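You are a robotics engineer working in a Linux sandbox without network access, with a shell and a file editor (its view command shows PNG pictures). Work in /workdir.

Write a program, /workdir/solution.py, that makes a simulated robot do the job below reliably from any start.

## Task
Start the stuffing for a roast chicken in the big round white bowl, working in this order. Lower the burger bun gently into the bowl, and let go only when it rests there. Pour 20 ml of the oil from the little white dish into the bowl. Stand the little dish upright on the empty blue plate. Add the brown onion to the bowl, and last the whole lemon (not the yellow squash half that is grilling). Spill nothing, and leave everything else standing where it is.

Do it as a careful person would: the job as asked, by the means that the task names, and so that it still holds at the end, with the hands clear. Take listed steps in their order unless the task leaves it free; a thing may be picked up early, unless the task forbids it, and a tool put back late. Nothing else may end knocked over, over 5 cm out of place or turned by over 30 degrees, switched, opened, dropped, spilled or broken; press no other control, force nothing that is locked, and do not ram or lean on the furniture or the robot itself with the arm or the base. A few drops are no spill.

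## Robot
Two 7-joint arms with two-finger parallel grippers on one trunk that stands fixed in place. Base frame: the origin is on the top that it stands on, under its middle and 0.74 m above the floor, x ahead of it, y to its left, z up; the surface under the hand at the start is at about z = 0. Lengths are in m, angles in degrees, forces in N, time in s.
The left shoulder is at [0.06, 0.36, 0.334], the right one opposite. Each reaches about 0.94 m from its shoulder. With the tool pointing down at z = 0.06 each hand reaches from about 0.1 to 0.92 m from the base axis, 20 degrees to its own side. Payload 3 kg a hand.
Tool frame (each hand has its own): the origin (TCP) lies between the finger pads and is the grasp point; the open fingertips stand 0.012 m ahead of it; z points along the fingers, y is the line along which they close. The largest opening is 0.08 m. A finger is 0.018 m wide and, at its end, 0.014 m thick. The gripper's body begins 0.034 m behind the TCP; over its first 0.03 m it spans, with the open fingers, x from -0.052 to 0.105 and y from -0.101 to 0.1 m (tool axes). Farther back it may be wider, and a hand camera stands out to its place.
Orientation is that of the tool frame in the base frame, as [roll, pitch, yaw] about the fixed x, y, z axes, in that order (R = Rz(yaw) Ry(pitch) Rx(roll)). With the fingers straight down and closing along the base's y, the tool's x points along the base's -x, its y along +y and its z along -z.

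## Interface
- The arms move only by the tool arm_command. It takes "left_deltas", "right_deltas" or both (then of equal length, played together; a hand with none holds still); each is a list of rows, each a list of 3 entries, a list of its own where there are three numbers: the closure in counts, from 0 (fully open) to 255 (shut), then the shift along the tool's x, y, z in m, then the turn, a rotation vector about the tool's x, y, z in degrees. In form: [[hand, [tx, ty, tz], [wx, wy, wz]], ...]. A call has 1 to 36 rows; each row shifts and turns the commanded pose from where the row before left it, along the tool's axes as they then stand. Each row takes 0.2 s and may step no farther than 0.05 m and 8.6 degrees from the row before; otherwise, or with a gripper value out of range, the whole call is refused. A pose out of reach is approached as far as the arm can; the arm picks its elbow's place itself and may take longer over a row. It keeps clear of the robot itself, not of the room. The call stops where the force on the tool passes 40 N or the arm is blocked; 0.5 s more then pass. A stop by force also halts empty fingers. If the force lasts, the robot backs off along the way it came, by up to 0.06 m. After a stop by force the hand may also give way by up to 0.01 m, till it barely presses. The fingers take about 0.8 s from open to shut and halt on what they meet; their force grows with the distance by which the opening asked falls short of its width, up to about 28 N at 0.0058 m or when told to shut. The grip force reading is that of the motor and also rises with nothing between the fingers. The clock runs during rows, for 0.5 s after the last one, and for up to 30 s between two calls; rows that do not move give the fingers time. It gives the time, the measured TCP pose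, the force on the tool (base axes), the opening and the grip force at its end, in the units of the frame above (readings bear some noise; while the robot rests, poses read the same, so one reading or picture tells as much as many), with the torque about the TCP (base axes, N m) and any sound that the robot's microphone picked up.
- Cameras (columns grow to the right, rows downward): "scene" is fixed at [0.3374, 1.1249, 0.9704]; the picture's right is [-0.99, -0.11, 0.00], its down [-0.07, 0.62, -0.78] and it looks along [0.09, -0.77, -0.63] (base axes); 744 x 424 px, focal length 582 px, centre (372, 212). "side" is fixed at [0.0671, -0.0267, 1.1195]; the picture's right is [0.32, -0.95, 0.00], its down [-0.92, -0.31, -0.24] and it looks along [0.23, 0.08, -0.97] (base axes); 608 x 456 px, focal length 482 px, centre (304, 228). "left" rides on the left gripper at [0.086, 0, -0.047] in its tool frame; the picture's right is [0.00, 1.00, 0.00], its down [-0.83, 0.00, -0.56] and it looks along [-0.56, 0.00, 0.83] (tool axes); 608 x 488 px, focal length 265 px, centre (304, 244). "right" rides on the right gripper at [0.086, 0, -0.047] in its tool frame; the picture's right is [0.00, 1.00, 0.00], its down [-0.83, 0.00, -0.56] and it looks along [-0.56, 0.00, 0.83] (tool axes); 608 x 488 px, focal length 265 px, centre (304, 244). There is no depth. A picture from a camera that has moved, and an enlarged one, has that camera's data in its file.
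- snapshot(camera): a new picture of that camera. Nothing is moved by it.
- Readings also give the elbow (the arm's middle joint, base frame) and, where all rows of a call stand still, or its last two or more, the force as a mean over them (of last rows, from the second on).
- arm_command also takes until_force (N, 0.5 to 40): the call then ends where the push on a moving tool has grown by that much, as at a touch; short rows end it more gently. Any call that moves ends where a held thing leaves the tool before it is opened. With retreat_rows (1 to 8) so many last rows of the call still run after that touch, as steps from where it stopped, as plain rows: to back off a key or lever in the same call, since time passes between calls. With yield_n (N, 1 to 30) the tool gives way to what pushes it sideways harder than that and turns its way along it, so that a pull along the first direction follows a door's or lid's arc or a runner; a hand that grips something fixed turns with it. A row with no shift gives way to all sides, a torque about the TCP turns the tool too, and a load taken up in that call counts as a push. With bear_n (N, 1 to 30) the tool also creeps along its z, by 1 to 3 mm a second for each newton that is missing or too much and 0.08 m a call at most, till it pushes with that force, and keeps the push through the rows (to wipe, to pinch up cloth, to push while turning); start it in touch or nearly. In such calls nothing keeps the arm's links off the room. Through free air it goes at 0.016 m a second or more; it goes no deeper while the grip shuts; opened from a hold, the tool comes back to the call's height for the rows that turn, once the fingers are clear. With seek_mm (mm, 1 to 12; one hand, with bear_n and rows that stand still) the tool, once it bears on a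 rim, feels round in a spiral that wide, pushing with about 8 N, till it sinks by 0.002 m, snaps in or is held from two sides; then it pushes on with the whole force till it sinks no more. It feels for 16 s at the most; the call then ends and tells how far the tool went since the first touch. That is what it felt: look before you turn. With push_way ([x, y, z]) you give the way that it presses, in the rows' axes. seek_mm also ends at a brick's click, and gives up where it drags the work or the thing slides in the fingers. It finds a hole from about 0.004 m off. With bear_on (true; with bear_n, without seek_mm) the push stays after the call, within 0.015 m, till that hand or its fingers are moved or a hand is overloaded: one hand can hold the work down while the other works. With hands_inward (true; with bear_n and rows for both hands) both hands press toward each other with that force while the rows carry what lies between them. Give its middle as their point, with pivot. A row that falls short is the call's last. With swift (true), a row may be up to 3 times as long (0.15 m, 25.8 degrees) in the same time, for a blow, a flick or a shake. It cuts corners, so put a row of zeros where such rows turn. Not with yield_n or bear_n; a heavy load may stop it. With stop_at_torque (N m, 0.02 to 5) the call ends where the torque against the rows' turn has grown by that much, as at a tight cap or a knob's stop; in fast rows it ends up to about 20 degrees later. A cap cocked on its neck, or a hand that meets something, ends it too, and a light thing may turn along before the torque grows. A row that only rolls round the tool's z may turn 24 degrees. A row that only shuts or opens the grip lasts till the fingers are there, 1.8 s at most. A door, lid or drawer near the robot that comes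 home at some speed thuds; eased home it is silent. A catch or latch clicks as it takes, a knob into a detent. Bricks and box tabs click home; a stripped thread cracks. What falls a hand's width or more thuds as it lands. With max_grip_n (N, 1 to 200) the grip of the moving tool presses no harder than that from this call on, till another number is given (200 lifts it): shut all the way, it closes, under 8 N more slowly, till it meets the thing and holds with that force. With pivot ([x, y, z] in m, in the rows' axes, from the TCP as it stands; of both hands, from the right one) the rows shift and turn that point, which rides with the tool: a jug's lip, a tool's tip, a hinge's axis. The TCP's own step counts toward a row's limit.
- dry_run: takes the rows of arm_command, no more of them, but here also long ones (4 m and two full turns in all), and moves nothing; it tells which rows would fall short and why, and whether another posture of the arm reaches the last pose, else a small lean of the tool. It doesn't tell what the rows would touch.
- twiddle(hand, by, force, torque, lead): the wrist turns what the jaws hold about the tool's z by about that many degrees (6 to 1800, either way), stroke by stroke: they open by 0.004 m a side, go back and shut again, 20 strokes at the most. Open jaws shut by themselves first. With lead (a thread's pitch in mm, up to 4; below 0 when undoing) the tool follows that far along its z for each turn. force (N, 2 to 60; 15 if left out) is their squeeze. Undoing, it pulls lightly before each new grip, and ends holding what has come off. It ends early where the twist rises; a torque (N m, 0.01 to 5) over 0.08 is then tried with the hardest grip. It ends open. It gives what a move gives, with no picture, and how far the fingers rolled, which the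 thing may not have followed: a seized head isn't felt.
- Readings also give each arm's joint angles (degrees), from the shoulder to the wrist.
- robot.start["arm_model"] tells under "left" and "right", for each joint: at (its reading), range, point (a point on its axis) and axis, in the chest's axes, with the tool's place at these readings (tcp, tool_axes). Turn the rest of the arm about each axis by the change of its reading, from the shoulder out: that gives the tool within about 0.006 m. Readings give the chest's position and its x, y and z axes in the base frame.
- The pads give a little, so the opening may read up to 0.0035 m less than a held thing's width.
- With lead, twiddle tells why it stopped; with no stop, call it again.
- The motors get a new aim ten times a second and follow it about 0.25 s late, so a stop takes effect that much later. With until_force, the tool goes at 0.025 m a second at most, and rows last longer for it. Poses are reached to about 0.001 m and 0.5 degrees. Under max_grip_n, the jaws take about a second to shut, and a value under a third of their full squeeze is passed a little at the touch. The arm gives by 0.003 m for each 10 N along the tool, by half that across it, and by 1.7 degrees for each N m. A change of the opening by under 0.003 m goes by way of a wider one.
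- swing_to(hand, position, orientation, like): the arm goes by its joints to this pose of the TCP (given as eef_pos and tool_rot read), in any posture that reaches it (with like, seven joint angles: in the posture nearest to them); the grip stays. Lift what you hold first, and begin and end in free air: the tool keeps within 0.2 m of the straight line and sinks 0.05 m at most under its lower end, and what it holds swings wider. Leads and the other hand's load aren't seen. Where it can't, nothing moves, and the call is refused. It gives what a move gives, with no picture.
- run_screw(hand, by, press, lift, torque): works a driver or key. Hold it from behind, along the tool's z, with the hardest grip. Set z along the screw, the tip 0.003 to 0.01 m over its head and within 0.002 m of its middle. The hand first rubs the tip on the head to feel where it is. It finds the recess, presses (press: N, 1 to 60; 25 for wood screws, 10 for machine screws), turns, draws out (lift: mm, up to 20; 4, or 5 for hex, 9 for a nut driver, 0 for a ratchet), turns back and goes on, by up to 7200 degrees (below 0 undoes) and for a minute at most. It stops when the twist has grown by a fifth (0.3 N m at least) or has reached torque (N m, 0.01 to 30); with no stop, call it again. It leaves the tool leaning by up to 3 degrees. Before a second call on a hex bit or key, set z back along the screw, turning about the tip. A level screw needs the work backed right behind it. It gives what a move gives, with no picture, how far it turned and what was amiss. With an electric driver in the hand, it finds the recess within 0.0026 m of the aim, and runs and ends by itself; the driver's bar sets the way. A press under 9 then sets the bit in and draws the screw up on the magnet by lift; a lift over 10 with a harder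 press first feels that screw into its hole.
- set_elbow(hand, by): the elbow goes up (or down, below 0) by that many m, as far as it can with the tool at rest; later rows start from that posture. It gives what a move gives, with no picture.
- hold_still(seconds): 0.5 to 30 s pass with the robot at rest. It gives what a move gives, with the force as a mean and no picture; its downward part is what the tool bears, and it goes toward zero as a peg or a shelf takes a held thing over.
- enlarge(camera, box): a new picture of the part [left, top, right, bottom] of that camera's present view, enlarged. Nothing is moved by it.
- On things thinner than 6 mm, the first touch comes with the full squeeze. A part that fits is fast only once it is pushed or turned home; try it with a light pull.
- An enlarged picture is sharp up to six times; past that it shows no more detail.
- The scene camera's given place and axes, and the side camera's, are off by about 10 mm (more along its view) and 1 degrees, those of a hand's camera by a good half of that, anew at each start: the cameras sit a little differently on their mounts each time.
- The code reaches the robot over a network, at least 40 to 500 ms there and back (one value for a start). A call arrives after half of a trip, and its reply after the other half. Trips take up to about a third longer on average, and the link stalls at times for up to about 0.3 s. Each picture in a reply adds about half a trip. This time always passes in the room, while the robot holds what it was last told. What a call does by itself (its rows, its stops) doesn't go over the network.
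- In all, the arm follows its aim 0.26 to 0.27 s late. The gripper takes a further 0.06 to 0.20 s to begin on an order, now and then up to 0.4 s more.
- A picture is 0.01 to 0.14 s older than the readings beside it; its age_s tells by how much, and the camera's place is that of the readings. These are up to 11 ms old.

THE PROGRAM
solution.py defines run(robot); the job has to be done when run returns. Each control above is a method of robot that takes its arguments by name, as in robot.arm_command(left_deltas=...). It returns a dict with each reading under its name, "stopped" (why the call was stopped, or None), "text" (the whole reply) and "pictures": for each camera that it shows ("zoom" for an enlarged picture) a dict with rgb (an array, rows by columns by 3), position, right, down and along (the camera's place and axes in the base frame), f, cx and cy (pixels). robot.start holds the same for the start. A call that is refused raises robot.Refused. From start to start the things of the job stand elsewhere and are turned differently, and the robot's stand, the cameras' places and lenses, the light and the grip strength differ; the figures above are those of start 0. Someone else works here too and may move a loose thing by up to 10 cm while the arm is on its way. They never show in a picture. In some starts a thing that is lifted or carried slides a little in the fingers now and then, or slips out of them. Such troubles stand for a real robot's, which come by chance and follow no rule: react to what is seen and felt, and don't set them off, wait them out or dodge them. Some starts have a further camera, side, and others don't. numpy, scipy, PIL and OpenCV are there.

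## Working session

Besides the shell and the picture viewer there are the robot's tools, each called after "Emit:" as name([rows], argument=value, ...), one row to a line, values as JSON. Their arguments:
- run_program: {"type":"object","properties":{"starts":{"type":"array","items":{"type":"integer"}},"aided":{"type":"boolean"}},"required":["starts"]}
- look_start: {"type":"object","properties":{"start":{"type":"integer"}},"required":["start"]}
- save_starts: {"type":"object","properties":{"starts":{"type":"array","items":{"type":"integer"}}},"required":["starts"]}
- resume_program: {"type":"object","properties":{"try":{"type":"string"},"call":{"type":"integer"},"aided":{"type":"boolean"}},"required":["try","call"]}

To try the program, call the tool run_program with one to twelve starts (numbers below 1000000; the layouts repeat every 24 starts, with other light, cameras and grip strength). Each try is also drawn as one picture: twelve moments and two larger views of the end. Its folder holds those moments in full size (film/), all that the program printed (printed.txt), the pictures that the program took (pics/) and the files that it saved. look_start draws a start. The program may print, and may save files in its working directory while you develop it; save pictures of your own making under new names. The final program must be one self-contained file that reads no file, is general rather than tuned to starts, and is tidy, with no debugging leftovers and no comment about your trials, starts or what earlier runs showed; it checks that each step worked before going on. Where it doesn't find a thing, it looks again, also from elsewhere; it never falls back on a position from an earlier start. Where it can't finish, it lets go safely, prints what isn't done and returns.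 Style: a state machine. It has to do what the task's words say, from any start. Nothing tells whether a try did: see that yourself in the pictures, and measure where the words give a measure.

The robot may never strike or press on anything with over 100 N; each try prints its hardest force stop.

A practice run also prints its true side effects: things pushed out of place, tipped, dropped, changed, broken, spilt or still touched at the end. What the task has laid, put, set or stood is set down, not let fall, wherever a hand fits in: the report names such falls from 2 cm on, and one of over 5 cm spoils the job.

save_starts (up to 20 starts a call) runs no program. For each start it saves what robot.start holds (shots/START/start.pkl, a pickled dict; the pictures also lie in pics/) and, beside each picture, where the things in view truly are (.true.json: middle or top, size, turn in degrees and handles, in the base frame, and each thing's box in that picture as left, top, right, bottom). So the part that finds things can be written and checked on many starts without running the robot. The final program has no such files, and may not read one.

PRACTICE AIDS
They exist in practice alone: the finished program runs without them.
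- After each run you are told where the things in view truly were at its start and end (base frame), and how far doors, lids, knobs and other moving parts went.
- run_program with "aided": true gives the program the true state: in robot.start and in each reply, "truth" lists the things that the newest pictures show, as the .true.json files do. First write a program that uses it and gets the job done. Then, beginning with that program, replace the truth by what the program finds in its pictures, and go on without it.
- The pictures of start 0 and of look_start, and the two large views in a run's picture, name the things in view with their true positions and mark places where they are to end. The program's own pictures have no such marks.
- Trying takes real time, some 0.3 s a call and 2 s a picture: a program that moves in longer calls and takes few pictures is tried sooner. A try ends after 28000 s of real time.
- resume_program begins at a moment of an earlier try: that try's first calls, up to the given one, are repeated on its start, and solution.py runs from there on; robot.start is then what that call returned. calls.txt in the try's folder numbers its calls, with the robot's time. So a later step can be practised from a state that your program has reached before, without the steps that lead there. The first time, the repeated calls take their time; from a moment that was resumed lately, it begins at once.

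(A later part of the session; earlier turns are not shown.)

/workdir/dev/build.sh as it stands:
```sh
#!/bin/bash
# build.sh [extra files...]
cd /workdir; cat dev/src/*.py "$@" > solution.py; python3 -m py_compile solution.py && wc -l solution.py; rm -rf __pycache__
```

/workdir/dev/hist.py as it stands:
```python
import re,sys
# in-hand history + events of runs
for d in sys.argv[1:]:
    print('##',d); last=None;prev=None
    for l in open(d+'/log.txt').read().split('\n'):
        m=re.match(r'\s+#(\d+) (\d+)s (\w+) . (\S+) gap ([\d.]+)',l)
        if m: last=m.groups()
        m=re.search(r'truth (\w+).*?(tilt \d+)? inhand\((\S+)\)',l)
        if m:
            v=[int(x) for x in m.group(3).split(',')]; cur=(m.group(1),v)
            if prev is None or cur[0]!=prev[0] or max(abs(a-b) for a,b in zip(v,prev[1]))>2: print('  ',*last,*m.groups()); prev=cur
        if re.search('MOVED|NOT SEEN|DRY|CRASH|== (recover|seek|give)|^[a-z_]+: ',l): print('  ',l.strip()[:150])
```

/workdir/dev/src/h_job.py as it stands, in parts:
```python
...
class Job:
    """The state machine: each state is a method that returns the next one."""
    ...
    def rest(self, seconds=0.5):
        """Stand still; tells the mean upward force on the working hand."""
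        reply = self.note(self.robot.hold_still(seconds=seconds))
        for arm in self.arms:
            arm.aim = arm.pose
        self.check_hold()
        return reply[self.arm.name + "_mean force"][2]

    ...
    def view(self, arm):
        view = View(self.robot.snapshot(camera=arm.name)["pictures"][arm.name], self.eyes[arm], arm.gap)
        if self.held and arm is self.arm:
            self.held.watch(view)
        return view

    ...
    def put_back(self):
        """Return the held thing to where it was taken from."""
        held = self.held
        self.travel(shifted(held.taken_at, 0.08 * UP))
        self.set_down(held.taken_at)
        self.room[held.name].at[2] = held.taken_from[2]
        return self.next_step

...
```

Emit:
run_program(starts=[17,18,19,20,21,22,23], aided=true)

```text
start 17: the program ran to its end; ended at 328 s after 163 calls; force stops 0; side effects: none; picture: runs/032_start17/film.png
truly, at the start (base frame, m): burger bun middle [0.37, 0.028, 0.138]; white vegetable bowl middle [0.606, -0.328, 0.033], turned -82.0 degrees; white oil dish middle [0.34, -0.501, 0.015], turned 114.0 degrees; blue meat plate middle [0.63, 0.01, 0.013], turned -90.0 degrees; onion middle [0.227, 0.299, 0.039], turned -115.0 degrees; lemon middle [0.365, -0.278, 0.029]; yellow squash half middle [0.537, 0.28, 0.209], turned -90.0 degrees; barbecue sauce bottle flip lid middle [0.43, -0.64, 0.2], turned to -0.0 degrees (shut 0.0, open 150.0); barbecue sauce bottle middle [0.43, -0.64, 0.098], turned -10.0 degrees; drink can middle [0.37, 0.03, 0.058], turned -90.0 degrees; thick chicken breast middle [0.608, 0.385, 0.216]; lid middle [0.7, -0.63, 0.282], turned -70.0 degrees; dial middle [0.55, -0.63, 0.048], turned to 0.0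 degrees (shut 0.0, open 355.0); salt shaker middle [0.63, -0.54, 0.044], turned -90.0 degrees; kitchen timer middle [0.55, -0.63, 0.017], turned -90.0 degrees; olive oil bottle middle [0.7, -0.63, 0.144], turned -70.0 degrees
truly, at the end (base frame, m): burger bun middle [0.588, -0.349, 0.034]; white vegetable bowl middle [0.607, -0.325, 0.033], turned -81.0 degrees; white oil dish middle [0.632, 0.009, 0.021], turned 106.0 degrees; blue meat plate middle [0.63, 0.01, 0.013], turned -90.0 degrees; onion middle [0.653, -0.31, 0.052], turned -63.0 degrees; lemon middle [0.599, -0.274, 0.054]; barbecue sauce bottle flip lid middle [0.43, -0.64, 0.2], turned to -0.0 degrees (shut 0.0, open 150.0); chicken strip middle [0.598, 0.508, 0.206]; flat chicken breast middle [0.616, 0.591, 0.21]; courgette piece middle [0.533, 0.661, 0.21], turned -96.0 degrees; cast iron grate middle [0.615, 0.482, 0.193], turned -85.0 degrees; thick chicken breast middle [0.608, 0.385, 0.216]; lid middle [0.7, -0.63, 0.282], turned -70.0 degrees; courgette piece middle [0.589, 0.669, 0.212], turned -82.0 degrees; courgette piece middle [0.658, 0.689, 0.21], turned -88.0 degrees; yellow squash half middle [0.537, 0.28, 0.209], turned -90.0 degrees
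truly, parts that move: barbecue sauce bottle flip lid turns from 0 (shut) to 150 (open) degrees: -0 at the start, -0 to -0 on the way, -0 at the end; dial turns from 0 (shut) to 355 (open) degrees: 0 at the start, 0 to 0 on the way, 0 at the end
The job is done. setbacks 0

start 18: the program ran to its end; ended at 359 s after 166 calls; force stops 0; side effects: none; picture: runs/032_start18/film.png
truly, at the start (base frame, m): burger bun middle [0.37, 0.128, 0.138]; white vegetable bowl middle [0.54, -0.161, 0.033], turned -93.0 degrees; white oil dish middle [0.345, -0.405, 0.015], turned -153.0 degrees; blue meat plate middle [0.63, 0.11, 0.013], turned -90.0 degrees; onion middle [0.25, 0.392, 0.039], turned 132.0 degrees; lemon middle [0.295, -0.25, 0.029]; yellow squash half middle [0.537, 0.38, 0.209], turned -90.0 degrees; thick chicken breast middle [0.608, 0.485, 0.216]; barbecue sauce bottle flip lid middle [0.43, -0.54, 0.2], turned to -0.0 degrees (shut 0.0, open 150.0); lid middle [0.7, -0.53, 0.282], turned -70.0 degrees; drink can middle [0.37, 0.13, 0.058], turned -90.0 degrees; salt shaker middle [0.63, -0.44, 0.044], turned -90.0 degrees; pepper mill middle [0.72, -0.45, 0.09], turned -90.0 degrees; barbecue sauce bottle middle [0.43, -0.54, 0.098], turned -10.0 degrees; olive oil bottle middle [0.7, -0.53, 0.144], turned -70.0 degrees; dial middle [0.55, -0.53, 0.048], turned to 0.0 degrees (shut 0.0, open 355.0)
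truly, at the end (base frame, m): burger bun middle [0.521, -0.183, 0.034]; white vegetable bowl middle [0.542, -0.16, 0.033], turned -92.0 degrees; white oil dish middle [0.63, 0.109, 0.021], turned -17.0 degrees; blue meat plate middle [0.63, 0.11, 0.013], turned -90.0 degrees; onion middle [0.59, -0.159, 0.054], turned 165.0 degrees; lemon middle [0.55, -0.108, 0.049]; thick chicken breast middle [0.608, 0.485, 0.216]; barbecue sauce bottle flip lid middle [0.43, -0.54, 0.2], turned to -0.0 degrees (shut 0.0, open 150.0); chicken strip middle [0.598, 0.608, 0.206]; yellow squash half middle [0.537, 0.38, 0.209], turned -90.0 degrees; cast iron grate middle [0.615, 0.582, 0.193], turned -85.0 degrees; lid middle [0.7, -0.53, 0.282], turned -70.0 degrees; flat chicken breast middle [0.616, 0.691, 0.21]; courgette piece middle [0.533, 0.761, 0.21], turned -96.0 degrees; courgette piece middle [0.589, 0.769, 0.212], turned -82.0 degrees; gas grill middle [0.615, 0.582, 0.103], turned -85.0 degrees
truly, parts that move: barbecue sauce bottle flip lid turns from 0 (shut) to 150 (open) degrees: -0 at the start, -0 to -0 on the way, -0 at the end; dial turns from 0 (shut) to 355 (open) degrees: 0 at the start, 0 to 0 on the way, 0 at the end
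The job is done. setbacks 0

start 19: the program ran to its end; ended at 332 s after 163 calls; force stops 0; side effects: none; picture: runs/032_start19/film.png
truly, at the start (base frame, m): burger bun middle [0.37, 0.028, 0.138]; white vegetable bowl middle [0.665, -0.313, 0.033], turned 159.0 degrees; white oil dish middle [0.436, -0.305, 0.015], turned -44.0 degrees; blue meat plate middle [0.63, 0.01, 0.013], turned -90.0 degrees; onion middle [0.231, 0.264, 0.039], turned 71.0 degrees; lemon middle [0.284, -0.256, 0.029]; yellow squash half middle [0.537, 0.28, 0.209], turned -90.0 degrees; barbecue sauce bottle flip lid middle [0.43, -0.64, 0.2], turned to -0.0 degrees (shut 0.0, open 150.0); thick chicken breast middle [0.608, 0.385, 0.216]; drink can middle [0.37, 0.03, 0.058], turned -90.0 degrees; lid middle [0.7, -0.63, 0.282], turned -70.0 degrees; barbecue sauce bottle middle [0.43, -0.64, 0.098], turned -10.0 degrees; salt shaker middle [0.63, -0.54, 0.044], turned -90.0 degrees; cast iron grate middle [0.615, 0.482, 0.193], turned -85.0 degrees; dial middle [0.55, -0.63, 0.048], turned to 0.0 degrees (shut 0.0, open 355.0)
truly, at the end (base frame, m): burger bun middle [0.643, -0.333, 0.036]; white vegetable bowl middle [0.667, -0.309, 0.033], turned 159.0 degrees; white oil dish middle [0.63, 0.009, 0.021], turned -106.0 degrees; blue meat plate middle [0.63, 0.01, 0.013], turned -90.0 degrees; onion middle [0.709, -0.296, 0.051], turned 117.0 degrees; lemon middle [0.658, -0.255, 0.047]; barbecue sauce bottle flip lid middle [0.43, -0.64, 0.2], turned to -0.0 degrees (shut 0.0, open 150.0); chicken strip middle [0.598, 0.508, 0.206]; flat chicken breast middle [0.616, 0.591, 0.21]; courgette piece middle [0.533, 0.661, 0.21], turned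 -96.0 degrees; cast iron grate middle [0.615, 0.482, 0.193], turned -85.0 degrees; thick chicken breast middle [0.608, 0.385, 0.216]; lid middle [0.7, -0.63, 0.282], turned -70.0 degrees; courgette piece middle [0.589, 0.669, 0.212], turned -82.0 degrees; courgette piece middle [0.658, 0.689, 0.21], turned -88.0 degrees; yellow squash half middle [0.537, 0.28, 0.209], turned -90.0 degrees
truly, parts that move: barbecue sauce bottle flip lid turns from 0 (shut) to 150 (open) degrees: -0 at the start, -0 to -0 on the way, -0 at the end; dial turns from 0 (shut) to 355 (open) degrees: 0 at the start, 0 to 0 on the way, 0 at the end
The job is done. setbacks 0

start 20: the program ran to its end; ended at 325 s after 163 calls; force stops 0; side effects: none; picture: runs/032_start20/film.png
truly, at the start (base frame, m): burger bun middle [0.32, 0.078, 0.138]; white vegetable bowl middle [0.518, -0.262, 0.033], turned -154.0 degrees; white oil dish middle [0.261, -0.28, 0.015], turned 117.0 degrees; blue meat plate middle [0.58, 0.06, 0.013], turned -90.0 degrees; onion middle [0.246, 0.271, 0.039], turned 19.0 degrees; lemon middle [0.299, -0.125, 0.029]; yellow squash half middle [0.487, 0.33, 0.209], turned -90.0 degrees; lid middle [0.65, -0.58, 0.282], turned -70.0 degrees; drink can middle [0.32, 0.08, 0.058], turned -90.0 degrees; barbecue sauce bottle flip lid middle [0.38, -0.59, 0.2], turned to -0.0 degrees (shut 0.0, open 150.0); salt shaker middle [0.58, -0.49, 0.044], turned -90.0 degrees; pepper mill middle [0.67, -0.5, 0.09], turned -90.0 degrees; thick chicken breast middle [0.558, 0.435, 0.216]; olive oil bottle middle [0.65, -0.58, 0.144], turned -70.0 degrees; barbecue sauce bottle middle [0.38, -0.59, 0.098], turned -10.0 degrees; dial middle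 [0.5, -0.58, 0.048], turned to 0.0 degrees (shut 0.0, open 355.0)
truly, at the end (base frame, m): burger bun middle [0.547, -0.269, 0.034]; white vegetable bowl middle [0.517, -0.262, 0.033], turned -154.0 degrees; white oil dish middle [0.58, 0.057, 0.021], turned 9.0 degrees; blue meat plate middle [0.58, 0.06, 0.013], turned -90.0 degrees; onion middle [0.468, -0.241, 0.053], turned 32.0 degrees; lemon middle [0.527, -0.203, 0.066]; chicken strip middle [0.548, 0.558, 0.206]; lid middle [0.65, -0.58, 0.282], turned -70.0 degrees; thick chicken breast middle [0.558, 0.435, 0.216]; barbecue sauce bottle flip lid middle [0.38, -0.59, 0.2], turned to -0.0 degrees (shut 0.0, open 150.0); cast iron grate middle [0.565, 0.532, 0.193], turned -85.0 degrees; flat chicken breast middle [0.566, 0.641, 0.21]; courgette piece middle [0.483, 0.711, 0.21], turned -96.0 degrees; yellow squash half middle [0.487, 0.33, 0.209], turned -90.0 degrees; courgette piece middle [0.539, 0.719, 0.212], turned -82.0 degrees; gas grill middle [0.565, 0.532, 0.103], turned -85.0 degrees
truly, parts that move: barbecue sauce bottle flip lid turns from 0 (shut) to 150 (open) degrees: -0 at the start, -0 to -0 on the way, -0 at the end; dial turns from 0 (shut) to 355 (open) degrees: 0 at the start, 0 to 0 on the way, 0 at the end
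The job is done. setbacks 0

start 21: the program ran to its end; ended at 297 s after 161 calls; force stops 0; side effects: none; picture: runs/032_start21/film.png
truly, at the start (base frame, m): burger bun middle [0.32, 0.178, 0.138]; white vegetable bowl middle [0.58, -0.1, 0.033], turned -90.0 degrees; white oil dish middle [0.437, -0.281, 0.015], turned -149.0 degrees; blue meat plate middle [0.58, 0.16, 0.013], turned -90.0 degrees; onion middle [0.214, 0.354, 0.039], turned 164.0 degrees; lemon middle [0.284, -0.21, 0.029]; yellow squash half middle [0.487, 0.43, 0.209], turned -90.0 degrees; lid middle [0.65, -0.48, 0.282], turned -70.0 degrees; thick chicken breast middle [0.558, 0.535, 0.216]; pepper mill middle [0.67, -0.4, 0.09], turned -90.0 degrees; salt shaker middle [0.58, -0.39, 0.044], turned -90.0 degrees; olive oil bottle middle [0.65, -0.48, 0.144], turned -70.0 degrees; cast iron grate middle [0.565, 0.632, 0.193], turned -85.0 degrees; barbecue sauce bottle flip lid middle [0.38, -0.49, 0.2], turned to -0.0 degrees (shut 0.0, open 150.0); dial middle [0.5, -0.48, 0.048], turned to 0.0 degrees (shut 0.0, open 355.0); chicken strip middle [0.548, 0.658, 0.206]
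truly, at the end (base frame, m): burger bun middle [0.552, -0.112, 0.034]; white vegetable bowl middle [0.58, -0.1, 0.033], turned -90.0 degrees; white oil dish middle [0.58, 0.16, 0.021], turned -136.0 degrees; blue meat plate middle [0.58, 0.16, 0.013], turned -90.0 degrees; onion middle [0.633, -0.09, 0.054], turned 28.0 degrees; lemon middle [0.576, -0.041, 0.058]; thick chicken breast middle [0.558, 0.535, 0.216]; yellow squash half middle [0.487, 0.43, 0.209], turned -90.0 degrees; chicken strip middle [0.548, 0.658, 0.206]; lid middle [0.65, -0.48, 0.282], turned -70.0 degrees; cast iron grate middle [0.565, 0.632, 0.193], turned -85.0 degrees; barbecue sauce bottle flip lid middle [0.38, -0.49, 0.2], turned to -0.0 degrees (shut 0.0, open 150.0); flat chicken breast middle [0.566, 0.741, 0.21]; gas grill middle [0.565, 0.632, 0.103], turned -85.0 degrees; courgette piece middle [0.483, 0.811, 0.21], turned -96.0 degrees; courgette piece middle [0.539, 0.819, 0.212], turned -82.0 degrees
truly, parts that move: barbecue sauce bottle flip lid turns from 0 (shut) to 150 (open) degrees: -0 at the start, -0 to -0 on the way, -0 at the end; dial turns from 0 (shut) to 355 (open) degrees: 0 at the start, 0 to 0 on the way, 0 at the end
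The job is done. setbacks 0

start 22: the program ran to its end; ended at 312 s after 167 calls; force stops 0; side effects: none; picture: runs/032_start22/film.png
truly, at the start (base frame, m): burger bun middle [0.37, 0.028, 0.138]; white vegetable bowl middle [0.598, -0.267, 0.033], turned 100.0 degrees; white oil dish middle [0.237, -0.571, 0.015], turned -114.0 degrees; blue meat plate middle [0.63, 0.01, 0.013], turned -90.0 degrees; onion middle [0.242, 0.184, 0.039], turned -67.0 degrees; lemon middle [0.354, -0.277, 0.029]; barbecue sauce bottle flip lid middle [0.43, -0.64, 0.2], turned to -0.0 degrees (shut 0.0, open 150.0); yellow squash half middle [0.537, 0.28, 0.209], turned -90.0 degrees; barbecue sauce bottle middle [0.43, -0.64, 0.098], turned -10.0 degrees; lid middle [0.7, -0.63, 0.282], turned -70.0 degrees; dial middle [0.55, -0.63, 0.048], turned to 0.0 degrees (shut 0.0, open 355.0); salt shaker middle [0.63, -0.54, 0.044], turned -90.0 degrees; kitchen timer middle [0.55, -0.63, 0.017], turned -90.0 degrees; olive oil bottle middle [0.7, -0.63, 0.144], turned -70.0 degrees; thick chicken breast middle [0.608, 0.385, 0.216]; drink can middle [0.37, 0.03, 0.058], turned -90.0 degrees
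truly, at the end (base frame, m): burger bun middle [0.586, -0.293, 0.035]; white vegetable bowl middle [0.599, -0.264, 0.033], turned 101.0 degrees; white oil dish middle [0.632, 0.008, 0.021], turned 177.0 degrees; blue meat plate middle [0.63, 0.01, 0.013], turned -90.0 degrees; onion middle [0.633, -0.232, 0.052], turned -33.0 degrees; lemon middle [0.572, -0.219, 0.053]; barbecue sauce bottle flip lid middle [0.43, -0.64, 0.2], turned to -0.0 degrees (shut 0.0, open 150.0); chicken strip middle [0.598, 0.508, 0.206]; flat chicken breast middle [0.616, 0.591, 0.21]; courgette piece middle [0.533, 0.661, 0.21], turned -96.0 degrees; cast iron grate middle [0.615, 0.482, 0.193], turned -85.0 degrees; thick chicken breast middle [0.608, 0.385, 0.216]; lid middle [0.7, -0.63, 0.282], turned -70.0 degrees; courgette piece middle [0.589, 0.669, 0.212], turned -82.0 degrees; yellow squash half middle [0.537, 0.28, 0.209], turned -90.0 degrees; gas grill middle [0.615, 0.482, 0.103], turned -85.0 degrees
truly, parts that move: barbecue sauce bottle flip lid turns from 0 (shut) to 150 (open) degrees: -0 at the start, -0 to -0 on the way, -0 at the end; dial turns from 0 (shut) to 355 (open) degrees: 0 at the start, 0 to 0 on the way, 0 at the end
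The job is done. setbacks 0

start 23: the program ran to its end; ended at 337 s after 159 calls; force stops 0; side effects: none; picture: runs/032_start23/film.png
truly, at the start (base frame, m): burger bun middle [0.37, 0.228, 0.138]; white vegetable bowl middle [0.694, -0.092, 0.033], turned -179.0 degrees; white oil dish middle [0.387, -0.255, 0.015], turned -159.0 degrees; blue meat plate middle [0.63, 0.21, 0.013], turned -90.0 degrees; onion middle [0.23, 0.323, 0.039], turned -106.0 degrees; lemon middle [0.433, -0.011, 0.029]; lid middle [0.7, -0.43, 0.282], turned -70.0 degrees; yellow squash half middle [0.537, 0.48, 0.209], turned -90.0 degrees; drink can middle [0.37, 0.23, 0.058], turned -90.0 degrees; pepper mill middle [0.72, -0.35, 0.09], turned -90.0 degrees; thick chicken breast middle [0.608, 0.585, 0.216]; olive oil bottle middle [0.7, -0.43, 0.144], turned -70.0 degrees; salt shaker middle [0.63, -0.34, 0.044], turned -90.0 degrees; barbecue sauce bottle flip lid middle [0.43, -0.44, 0.2], turned to -0.0 degrees (shut 0.0, open 150.0)
truly, at the end (base frame, m): burger bun middle [0.666, -0.104, 0.034]; white vegetable bowl middle [0.694, -0.092, 0.033], turned -179.0 degrees; white oil dish middle [0.628, 0.213, 0.021], turned -8.0 degrees; blue meat plate middle [0.63, 0.21, 0.013], turned -90.0 degrees; onion middle [0.741, -0.073, 0.054], turned 85.0 degrees; lemon middle [0.724, -0.144, 0.065]; yellow squash half middle [0.537, 0.48, 0.209], turned -90.0 degrees; thick chicken breast middle [0.608, 0.585, 0.216]; barbecue sauce bottle flip lid middle [0.43, -0.44, 0.2], turned to -0.0 degrees (shut 0.0, open 150.0); chicken strip middle [0.598, 0.708, 0.206]; cast iron grate middle [0.615, 0.682, 0.193], turned -85.0 degrees; lid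 middle [0.7, -0.43, 0.282], turned -70.0 degrees; flat chicken breast middle [0.616, 0.791, 0.21]; gas grill middle [0.615, 0.682, 0.103], turned -85.0 degrees; courgette piece middle [0.533, 0.861, 0.21], turned -96.0 degrees
truly, parts that move: barbecue sauce bottle flip lid turns from 0 (shut) to 150 (open) degrees: -0 at the start, -0 to -0 on the way, -0 at the end; dial turns from 0 (shut) to 355 (open) degrees: 0 at the start, 0 to 0 on the way, 0 at the end
The job is done. setbacks 0
```

```bash
cd /workdir; for s in 17 18 19 20 21 22 23; do echo "## $s"; grep -h "watch" runs/032_start$s/log.txt; done; python3 dev/hist.py runs/032_start* | grep -v "^   [0-9]"
```

```text
## 17
   watch #73 true(0,35,25) tilt 0 held(0,36,25) tilt 0.4 oil [32.9]
   watch #77 true(0,35,25) tilt 0 held(0,36,25) tilt 0.1 oil [35.4]
   watch #80 true(0,34,25) tilt 0 held(0,36,25) tilt 0.1 oil [35.4]
   watch #86 true(0,35,25) tilt 0 held(0,36,25) tilt 0.3 oil [13.6]
   watch #90 true(0,34,29) tilt 1 held(0,36,25) tilt 0.4 oil [12.5]
   watch #93 true(-1,34,29) tilt 1 held(0,36,25) tilt 0.1 oil [12.5]
## 18
   watch #70 true(1,36,25) tilt 1 held(0,35,25) tilt 0.1 oil [34.3]
   watch #75 true(0,35,25) tilt 1 held(0,35,25) tilt 0.1 oil [34.3]
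   watch #78 true(-1,36,25) tilt 1 held(0,35,25) tilt 0.1 oil [35.4]
   watch #84 true(0,35,25) tilt 0 held(0,35,25) tilt 0.3 oil [12.5]
   watch #88 true(0,35,24) tilt 1 held(0,35,25) tilt 0.1 oil [12.5]
   watch #91 true(0,35,25) tilt 1 held(0,35,25) tilt 0.2 oil [12.5]
## 19
   watch #73 true(0,34,26) tilt 1 held(0,36,25) tilt 0.1 oil [40.2]
   watch #77 true(0,33,25) tilt 1 held(0,36,25) tilt 0.1 oil [35.8]
   watch #80 true(0,34,25) tilt 1 held(0,36,25) tilt 0.1 oil [36.6]
   watch #86 true(0,34,25) tilt 1 held(0,36,25) tilt 0.3 oil [13.3]
   watch #90 true(-1,34,25) tilt 0 held(0,36,25) tilt 0.1 oil [13.3]
   watch #93 true(0,35,25) tilt 0 held(0,36,25) tilt 0.1 oil [13.3]
## 20
   watch #72 true(1,-35,25) tilt 0 held(1,-35,26) tilt 0.1 oil [32.5]
   watch #76 true(1,-36,25) tilt 0 held(1,-35,26) tilt 0.1 oil [34.6]
   watch #79 true(0,-36,25) tilt 0 held(1,-35,26) tilt 0.1 oil [35.]
   watch #85 true(1,-35,25) tilt 0 held(1,-35,26) tilt 0.2 oil [13.6]
   watch #90 true(-1,-36,25) tilt 0 held(1,-35,26) tilt 0.3 oil [14.7]
   watch #93 true(0,-36,25) tilt 0 held(1,-35,26) tilt 0.3 oil [15.]
## 21
   watch #71 true(0,35,25) tilt 1 held(0,35,25) tilt 0.0 oil [32.5]
   watch #75 true(1,35,26) tilt 1 held(0,35,25) tilt 0.3 oil [35.8]
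   watch #78 true(0,35,26) tilt 1 held(0,35,25) tilt 0.2 oil [35.8]
   watch #84 true(0,35,27) tilt 2 held(0,35,25) tilt 0.2 oil [14.4]
   watch #88 true(1,35,27) tilt 1 held(0,35,25) tilt 0.1 oil [14.7]
   watch #91 true(0,35,27) tilt 1 held(0,35,25) tilt 0.1 oil [14.4]
## 22
   watch #73 true(0,34,25) tilt 0 held(1,35,25) tilt 0.0 oil [38.6]
   watch #78 true(0,34,25) tilt 0 held(1,35,25) tilt 0.1 oil [38.6]
   watch #81 true(0,34,25) tilt 0 held(1,35,25) tilt 0.1 oil [38.6]
   watch #87 true(0,35,25) tilt 0 held(1,35,25) tilt 0.2 oil [14.2]
   watch #91 true(0,34,25) tilt 0 held(1,35,25) tilt 0.2 oil [14.2]
   watch #94 true(0,34,25) tilt 0 held(1,35,25) tilt 0.1 oil [14.4]
## 23
   watch #70 true(0,-34,26) tilt 1 held(1,-35,25) tilt 0.1 oil [36.2]
   watch #75 true(0,-34,25) tilt 1 held(1,-35,25) tilt 0.3 oil [35.]
   watch #78 true(0,-35,25) tilt 1 held(1,-35,25) tilt 0.1 oil [35.4]
   watch #84 true(0,-34,25) tilt 1 held(1,-35,25) tilt 0.3 oil [13.3]
   watch #88 true(1,-34,25) tilt 1 held(1,-35,25) tilt 0.3 oil [13.3]
   watch #91 true(1,-34,25) tilt 1 held(1,-35,25) tilt 0.2 oil [13.6]
## runs/032_start17
## runs/032_start18
   look bowl #123 NOT SEEN
## runs/032_start19
   look lemon #161 at(657,-254,56) q1.00 err(-1,1,9) MOVED(3,-6,-11)
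## runs/032_start20
## runs/032_start21
## runs/032_start22
   look bowl #124 NOT SEEN
## runs/032_start23
```

View /workdir/runs/032_start20/film.png

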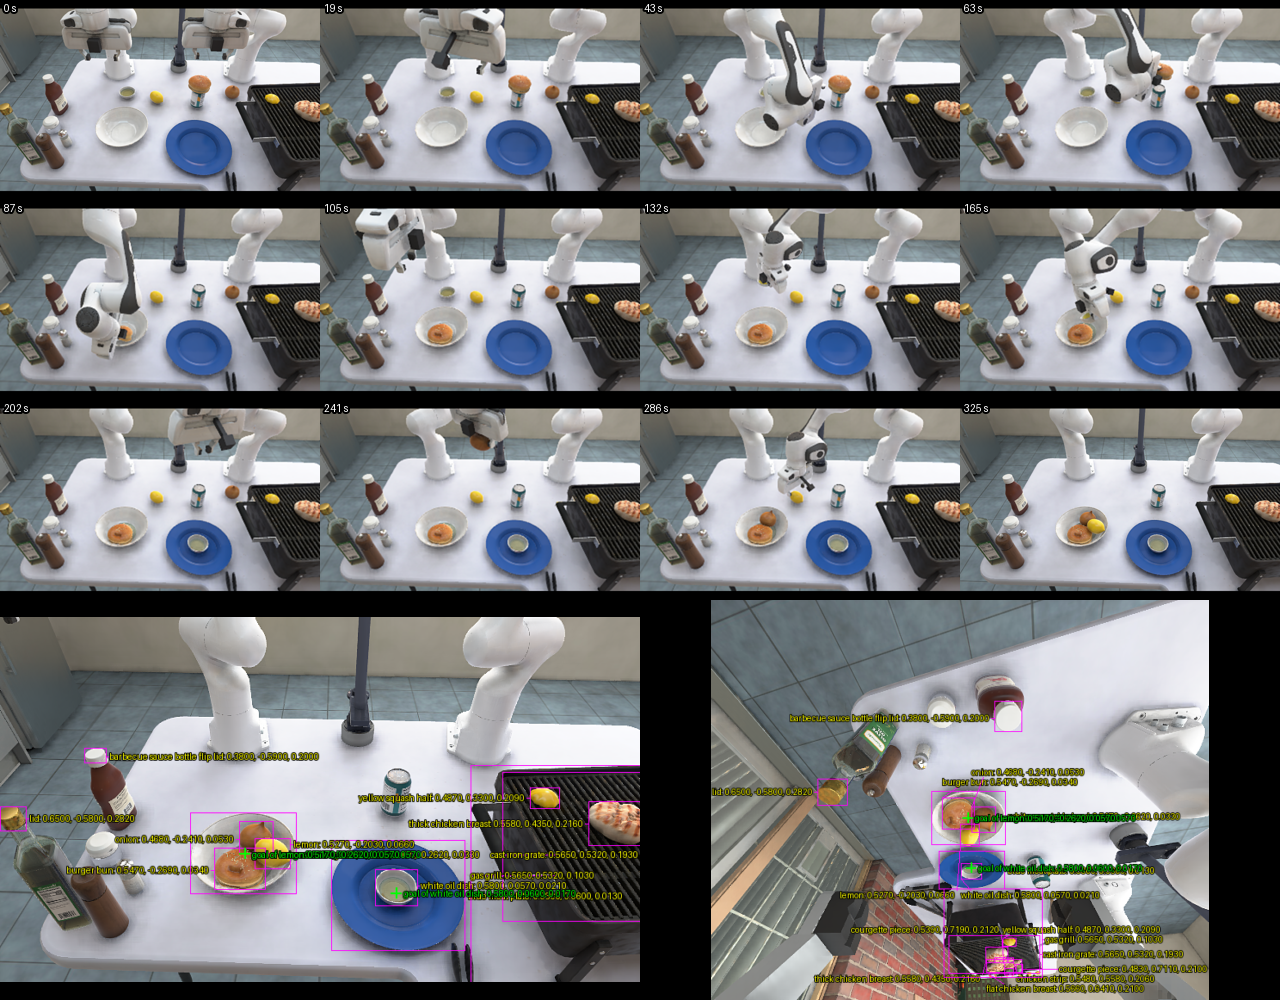

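```bash
cd /workdir && ls dev; cat dev/t_oil3.py; cat dev/lib.py; ls runs/032_start22/pics | head -80 | tr '\n' ' '
```

```text
base.py
build.sh
common.py
dbg.py
det.pkl
dishpics.py
ed.py
exp_bun.py
exp_dish.py
exp_dish2.py
exp_dish3.py
exp_dish4.py
exp_dish5.py
exp_dish6.py
exp_pour.py
exp_yield.py
f1.txt
f2.txt
fake.py
hist.py
kin.py
lib.py
mount.pkl
probe_survey.py
sheet_scene0.png
sheet_scene1.png
sheet_side0.png
sheet_side1.png
src
src_bak_ctx4
t1.py
t2.py
t3.py
t4.py
t5.py
t6.py
t7.py
t8.py
t_oil.py
t_oil2.py
t_oil3.py
tile.py
v.png
v1.png
world_25.pkl
world_26.pkl
world_28.pkl
world_31.pkl
world_32.pkl
world_33.pkl
world_36.pkl
world_37.pkl
world_40.pkl
world_41.pkl
world_49.pkl
world_55.pkl
world_57.pkl
world_63.pkl
world_65.pkl
exec(open('/workdir/dev/lib.py').read())
def cases(d,hand,side,gap):
    V,E,things,S=survey_views(d); P=[p for p in runpics(d)[12:] if p['cam']==hand]
    return E,P
if __name__=='__main__':
  ims=[]
  for d,hand,side,gap in (('runs/025_start10','left',1,.0031),('runs/025_start11','right',1,.0047),('runs/025_start15','left',-1,.0033)):
    E,P=cases(d,hand,side,gap)
    for p in P[3:]:
        v=View(p,E[hand],gap); pose=FakeArm(p).pose; s=np.sign(pose[5]) if abs(pose[5])>10 and False else None
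        for sd in (-1,1):
            g=backed(leaning(np.zeros(3)+.017*UP-.0376*heading(0.),0.,16,sd),.012); H=Held(Thing('dish',np.zeros(3)),g)
            if np.sign(H.offset[1])==-side: break
        o,a=H.gripped; th=fit_held_dish(v,Thing('dish',v.tcp+v.tool@o,v.tool@a))
        print(p['file'],th.quality.round(2),((th.at+.015*th.axis-v.tcp)@v.tool*1e3).round(1),np.degrees(np.arccos(th.axis[2])).round(1),oil_in(v,th) if th.axis[2]>.99 else '')
        im=cv2.resize(p['rgb'],None,fx=3,fy=3,interpolation=cv2.INTER_CUBIC)
        sp=Rotation.align_vectors([th.axis],[UP])[0].apply(heading(np.arange(0.,360,6)))
        for (r,z),c in zip(RIM_EDGES,((255,0,0),(0,0,255),(0,160,0))):
            for q in v.pixels(th.at+z*th.axis+r*sp): cv2.circle(im,tuple(((q+.5)*3).astype(int)),2,c,-1)
        x0=270 if side>0 else 800
        ims.append(im[660:1320,x0:x0+760])
  sel=[ims[i] for i in (1,6,7,8,14,15)]
  cv2.imwrite('/tmp/a.png',np.vstack([np.hstack(sel[:3]),np.hstack(sel[3:])])[:,:,::-1])
import sys,glob; sys.path.insert(0,'/workdir/dev')
from common import *
load_=load; pic_=pic; save_=save; tile_=tile
exec(''.join(open(f).read() for f in sorted(glob.glob('/workdir/dev/src/*.py'))))
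TN={'bun':'burger bun','onion':'onion','lemon':'lemon','bowl':'white vegetable bowl','dish':'white oil dish','plate':'blue meat plate'}
CAM=np.array([[0,1,0],[-0.8259,0,-0.5638],[-0.5638,0,0.8259]])
class FakeArm:
    def __init__(s,c,gap=0.08):
        F=np.array([c['right'],c['down'],c['along']]); R=F.T@CAM
        s.pose=np.r_[c['position']-R@[0.086,0,-0.047],Rotation.from_matrix(R@DOWNWARD).as_euler('ZYX',degrees=True)]; s.gap=gap
def truth(n):
    s,T=load_(n%24); G={k:np.array(T[v]['centre']) for k,v in TN.items() if v in T}
    for k in ('bowl','dish','plate'):
        if k in G: G[k][2]=0
    G['onion'][2]=.026
    return G,T
np.set_printoptions(precision=4,suppress=True,linewidth=180)
def nominal_eye():
    s,_=load_(0); return Eye(s['pictures']['right'],Arm(s,'right').pose)
def survey_views(d,n=12):
    P=runpics(d)[:n]; V=[]; E={h:nominal_eye() for h in HANDS}
    for h in HANDS:
        Q=[View(p,E[h],.08) for p in P if p['cam']==h]; E[h].shift=shift_by_pads(Q)
        for v in Q: v.place()
        V+=Q
    S={k:agreed(V,k) for k in SHAPES}; S={k:v for k,v in S.items() if v}
    things=reconcile(S,list(E.values()))
    for v in V: v.place()
    return V,E,things,S
def heightmap(C,G=None,T=None):
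    H=np.where(C.solid.any(2),(C.solid*np.arange(1,C.CELLS[2]+1)).max(2)*.01+.015,0)
    im=cv2.applyColorMap((H/.32*255).clip(0,255).astype(np.uint8),cv2.COLORMAP_TURBO)[:,:,::-1].copy(); im[H==0]=235
    im=cv2.resize(im,None,fx=4,fy=4,interpolation=cv2.INTER_NEAREST)
    px=lambda p:(int(((p[1]-C.CORNER[1])/.01+.5)*4),int(((p[0]-C.CORNER[0])/.01+.5)*4))
    for k,g in (G or {}).items(): cv2.circle(im,px(g),int(SHAPES[k].radius*400),(0,0,0),1)
    for k,t in (T or {}).items():
        if 'size' in t and k not in TN.values() and 'foot_top_z' in t: cv2.putText(im,'%d'%(100*t['foot_top_z'][1]),px(t['centre']),0,.4,(255,0,255)); cv2.circle(im,px(t['centre']),2,(255,0,255),-1)
    return im
000_left.json 000_left.png 000_right.json 000_right.png 000_scene.json 000_scene.png 000_side.json 000_side.png 003_left.json 003_left.png 004_right.json 004_right.png 007_left.json 007_left.png 008_right.json 008_right.png 010_left.json 010_left.png 011_right.json 011_right.png 014_left.json 014_left.png 015_right.json 015_right.png 018_left.json 018_left.png 019_right.json 019_right.png 021_left.json 021_left.png 022_right.json 022_right.png 028_right.json 028_right.png 033_right.json 033_right.png 036_right.json 036_right.png 052_right.json 052_right.png 055_right.json 055_right.png 070_right.json 070_right.png 075_right.json 075_right.png 080_right.json 080_right.png 083_right.json 083_right.png 091_right.json 091_right.png 097_right.json 097_right.png 100_right.json 100_right.png 108_right.json 108_right.png 113_right.json 113_right.png 116_right.json 116_right.png 124_right.json 124_right.png 129_right.json 129_right.png 134_right.json 134_right.png 137_right.json 137_right.png 147_right.json 147_right.png 150_right.json 150_right.png 151_left.json 151_left.png 154_right.json 154_right.png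 163_right.json 163_right.png 
```

```bash
cd /workdir && cat > dev/exp_pour2.py <<'E'

# experiment: the real pick and pour, but over the plate, so that the report tells the ml
_look_real=Job.look
def _look3(self,name):
    if name=='bowl':
        self.rest(); self.view(self.arm); return np.zeros(3)
    return _look_real(self,name)
Job.look=_look3
_next=Job.next_step
def next_step(self):
    if 'bun' in self.todo:
        self.todo.remove('bun'); self.room['realbowl']=copy.deepcopy(self.room['bowl'])
        self.room['realbun']=copy.deepcopy(self.room['bun'])
        self.room['bowl'].at=self.room['plate'].at.copy(); self.room['bun'].at=self.room['plate'].at+[0,.03,.036]
    if 'oil' not in self.todo:
        if self.held:
            self.put_back()
            self.rest(3.0); self.view(self.arm)
        return None
    return _next(self)
Job.next_step=next_step
E
dev/build.sh dev/dbg.py dev/exp_pour2.py
```

```text
1430 solution.py
```

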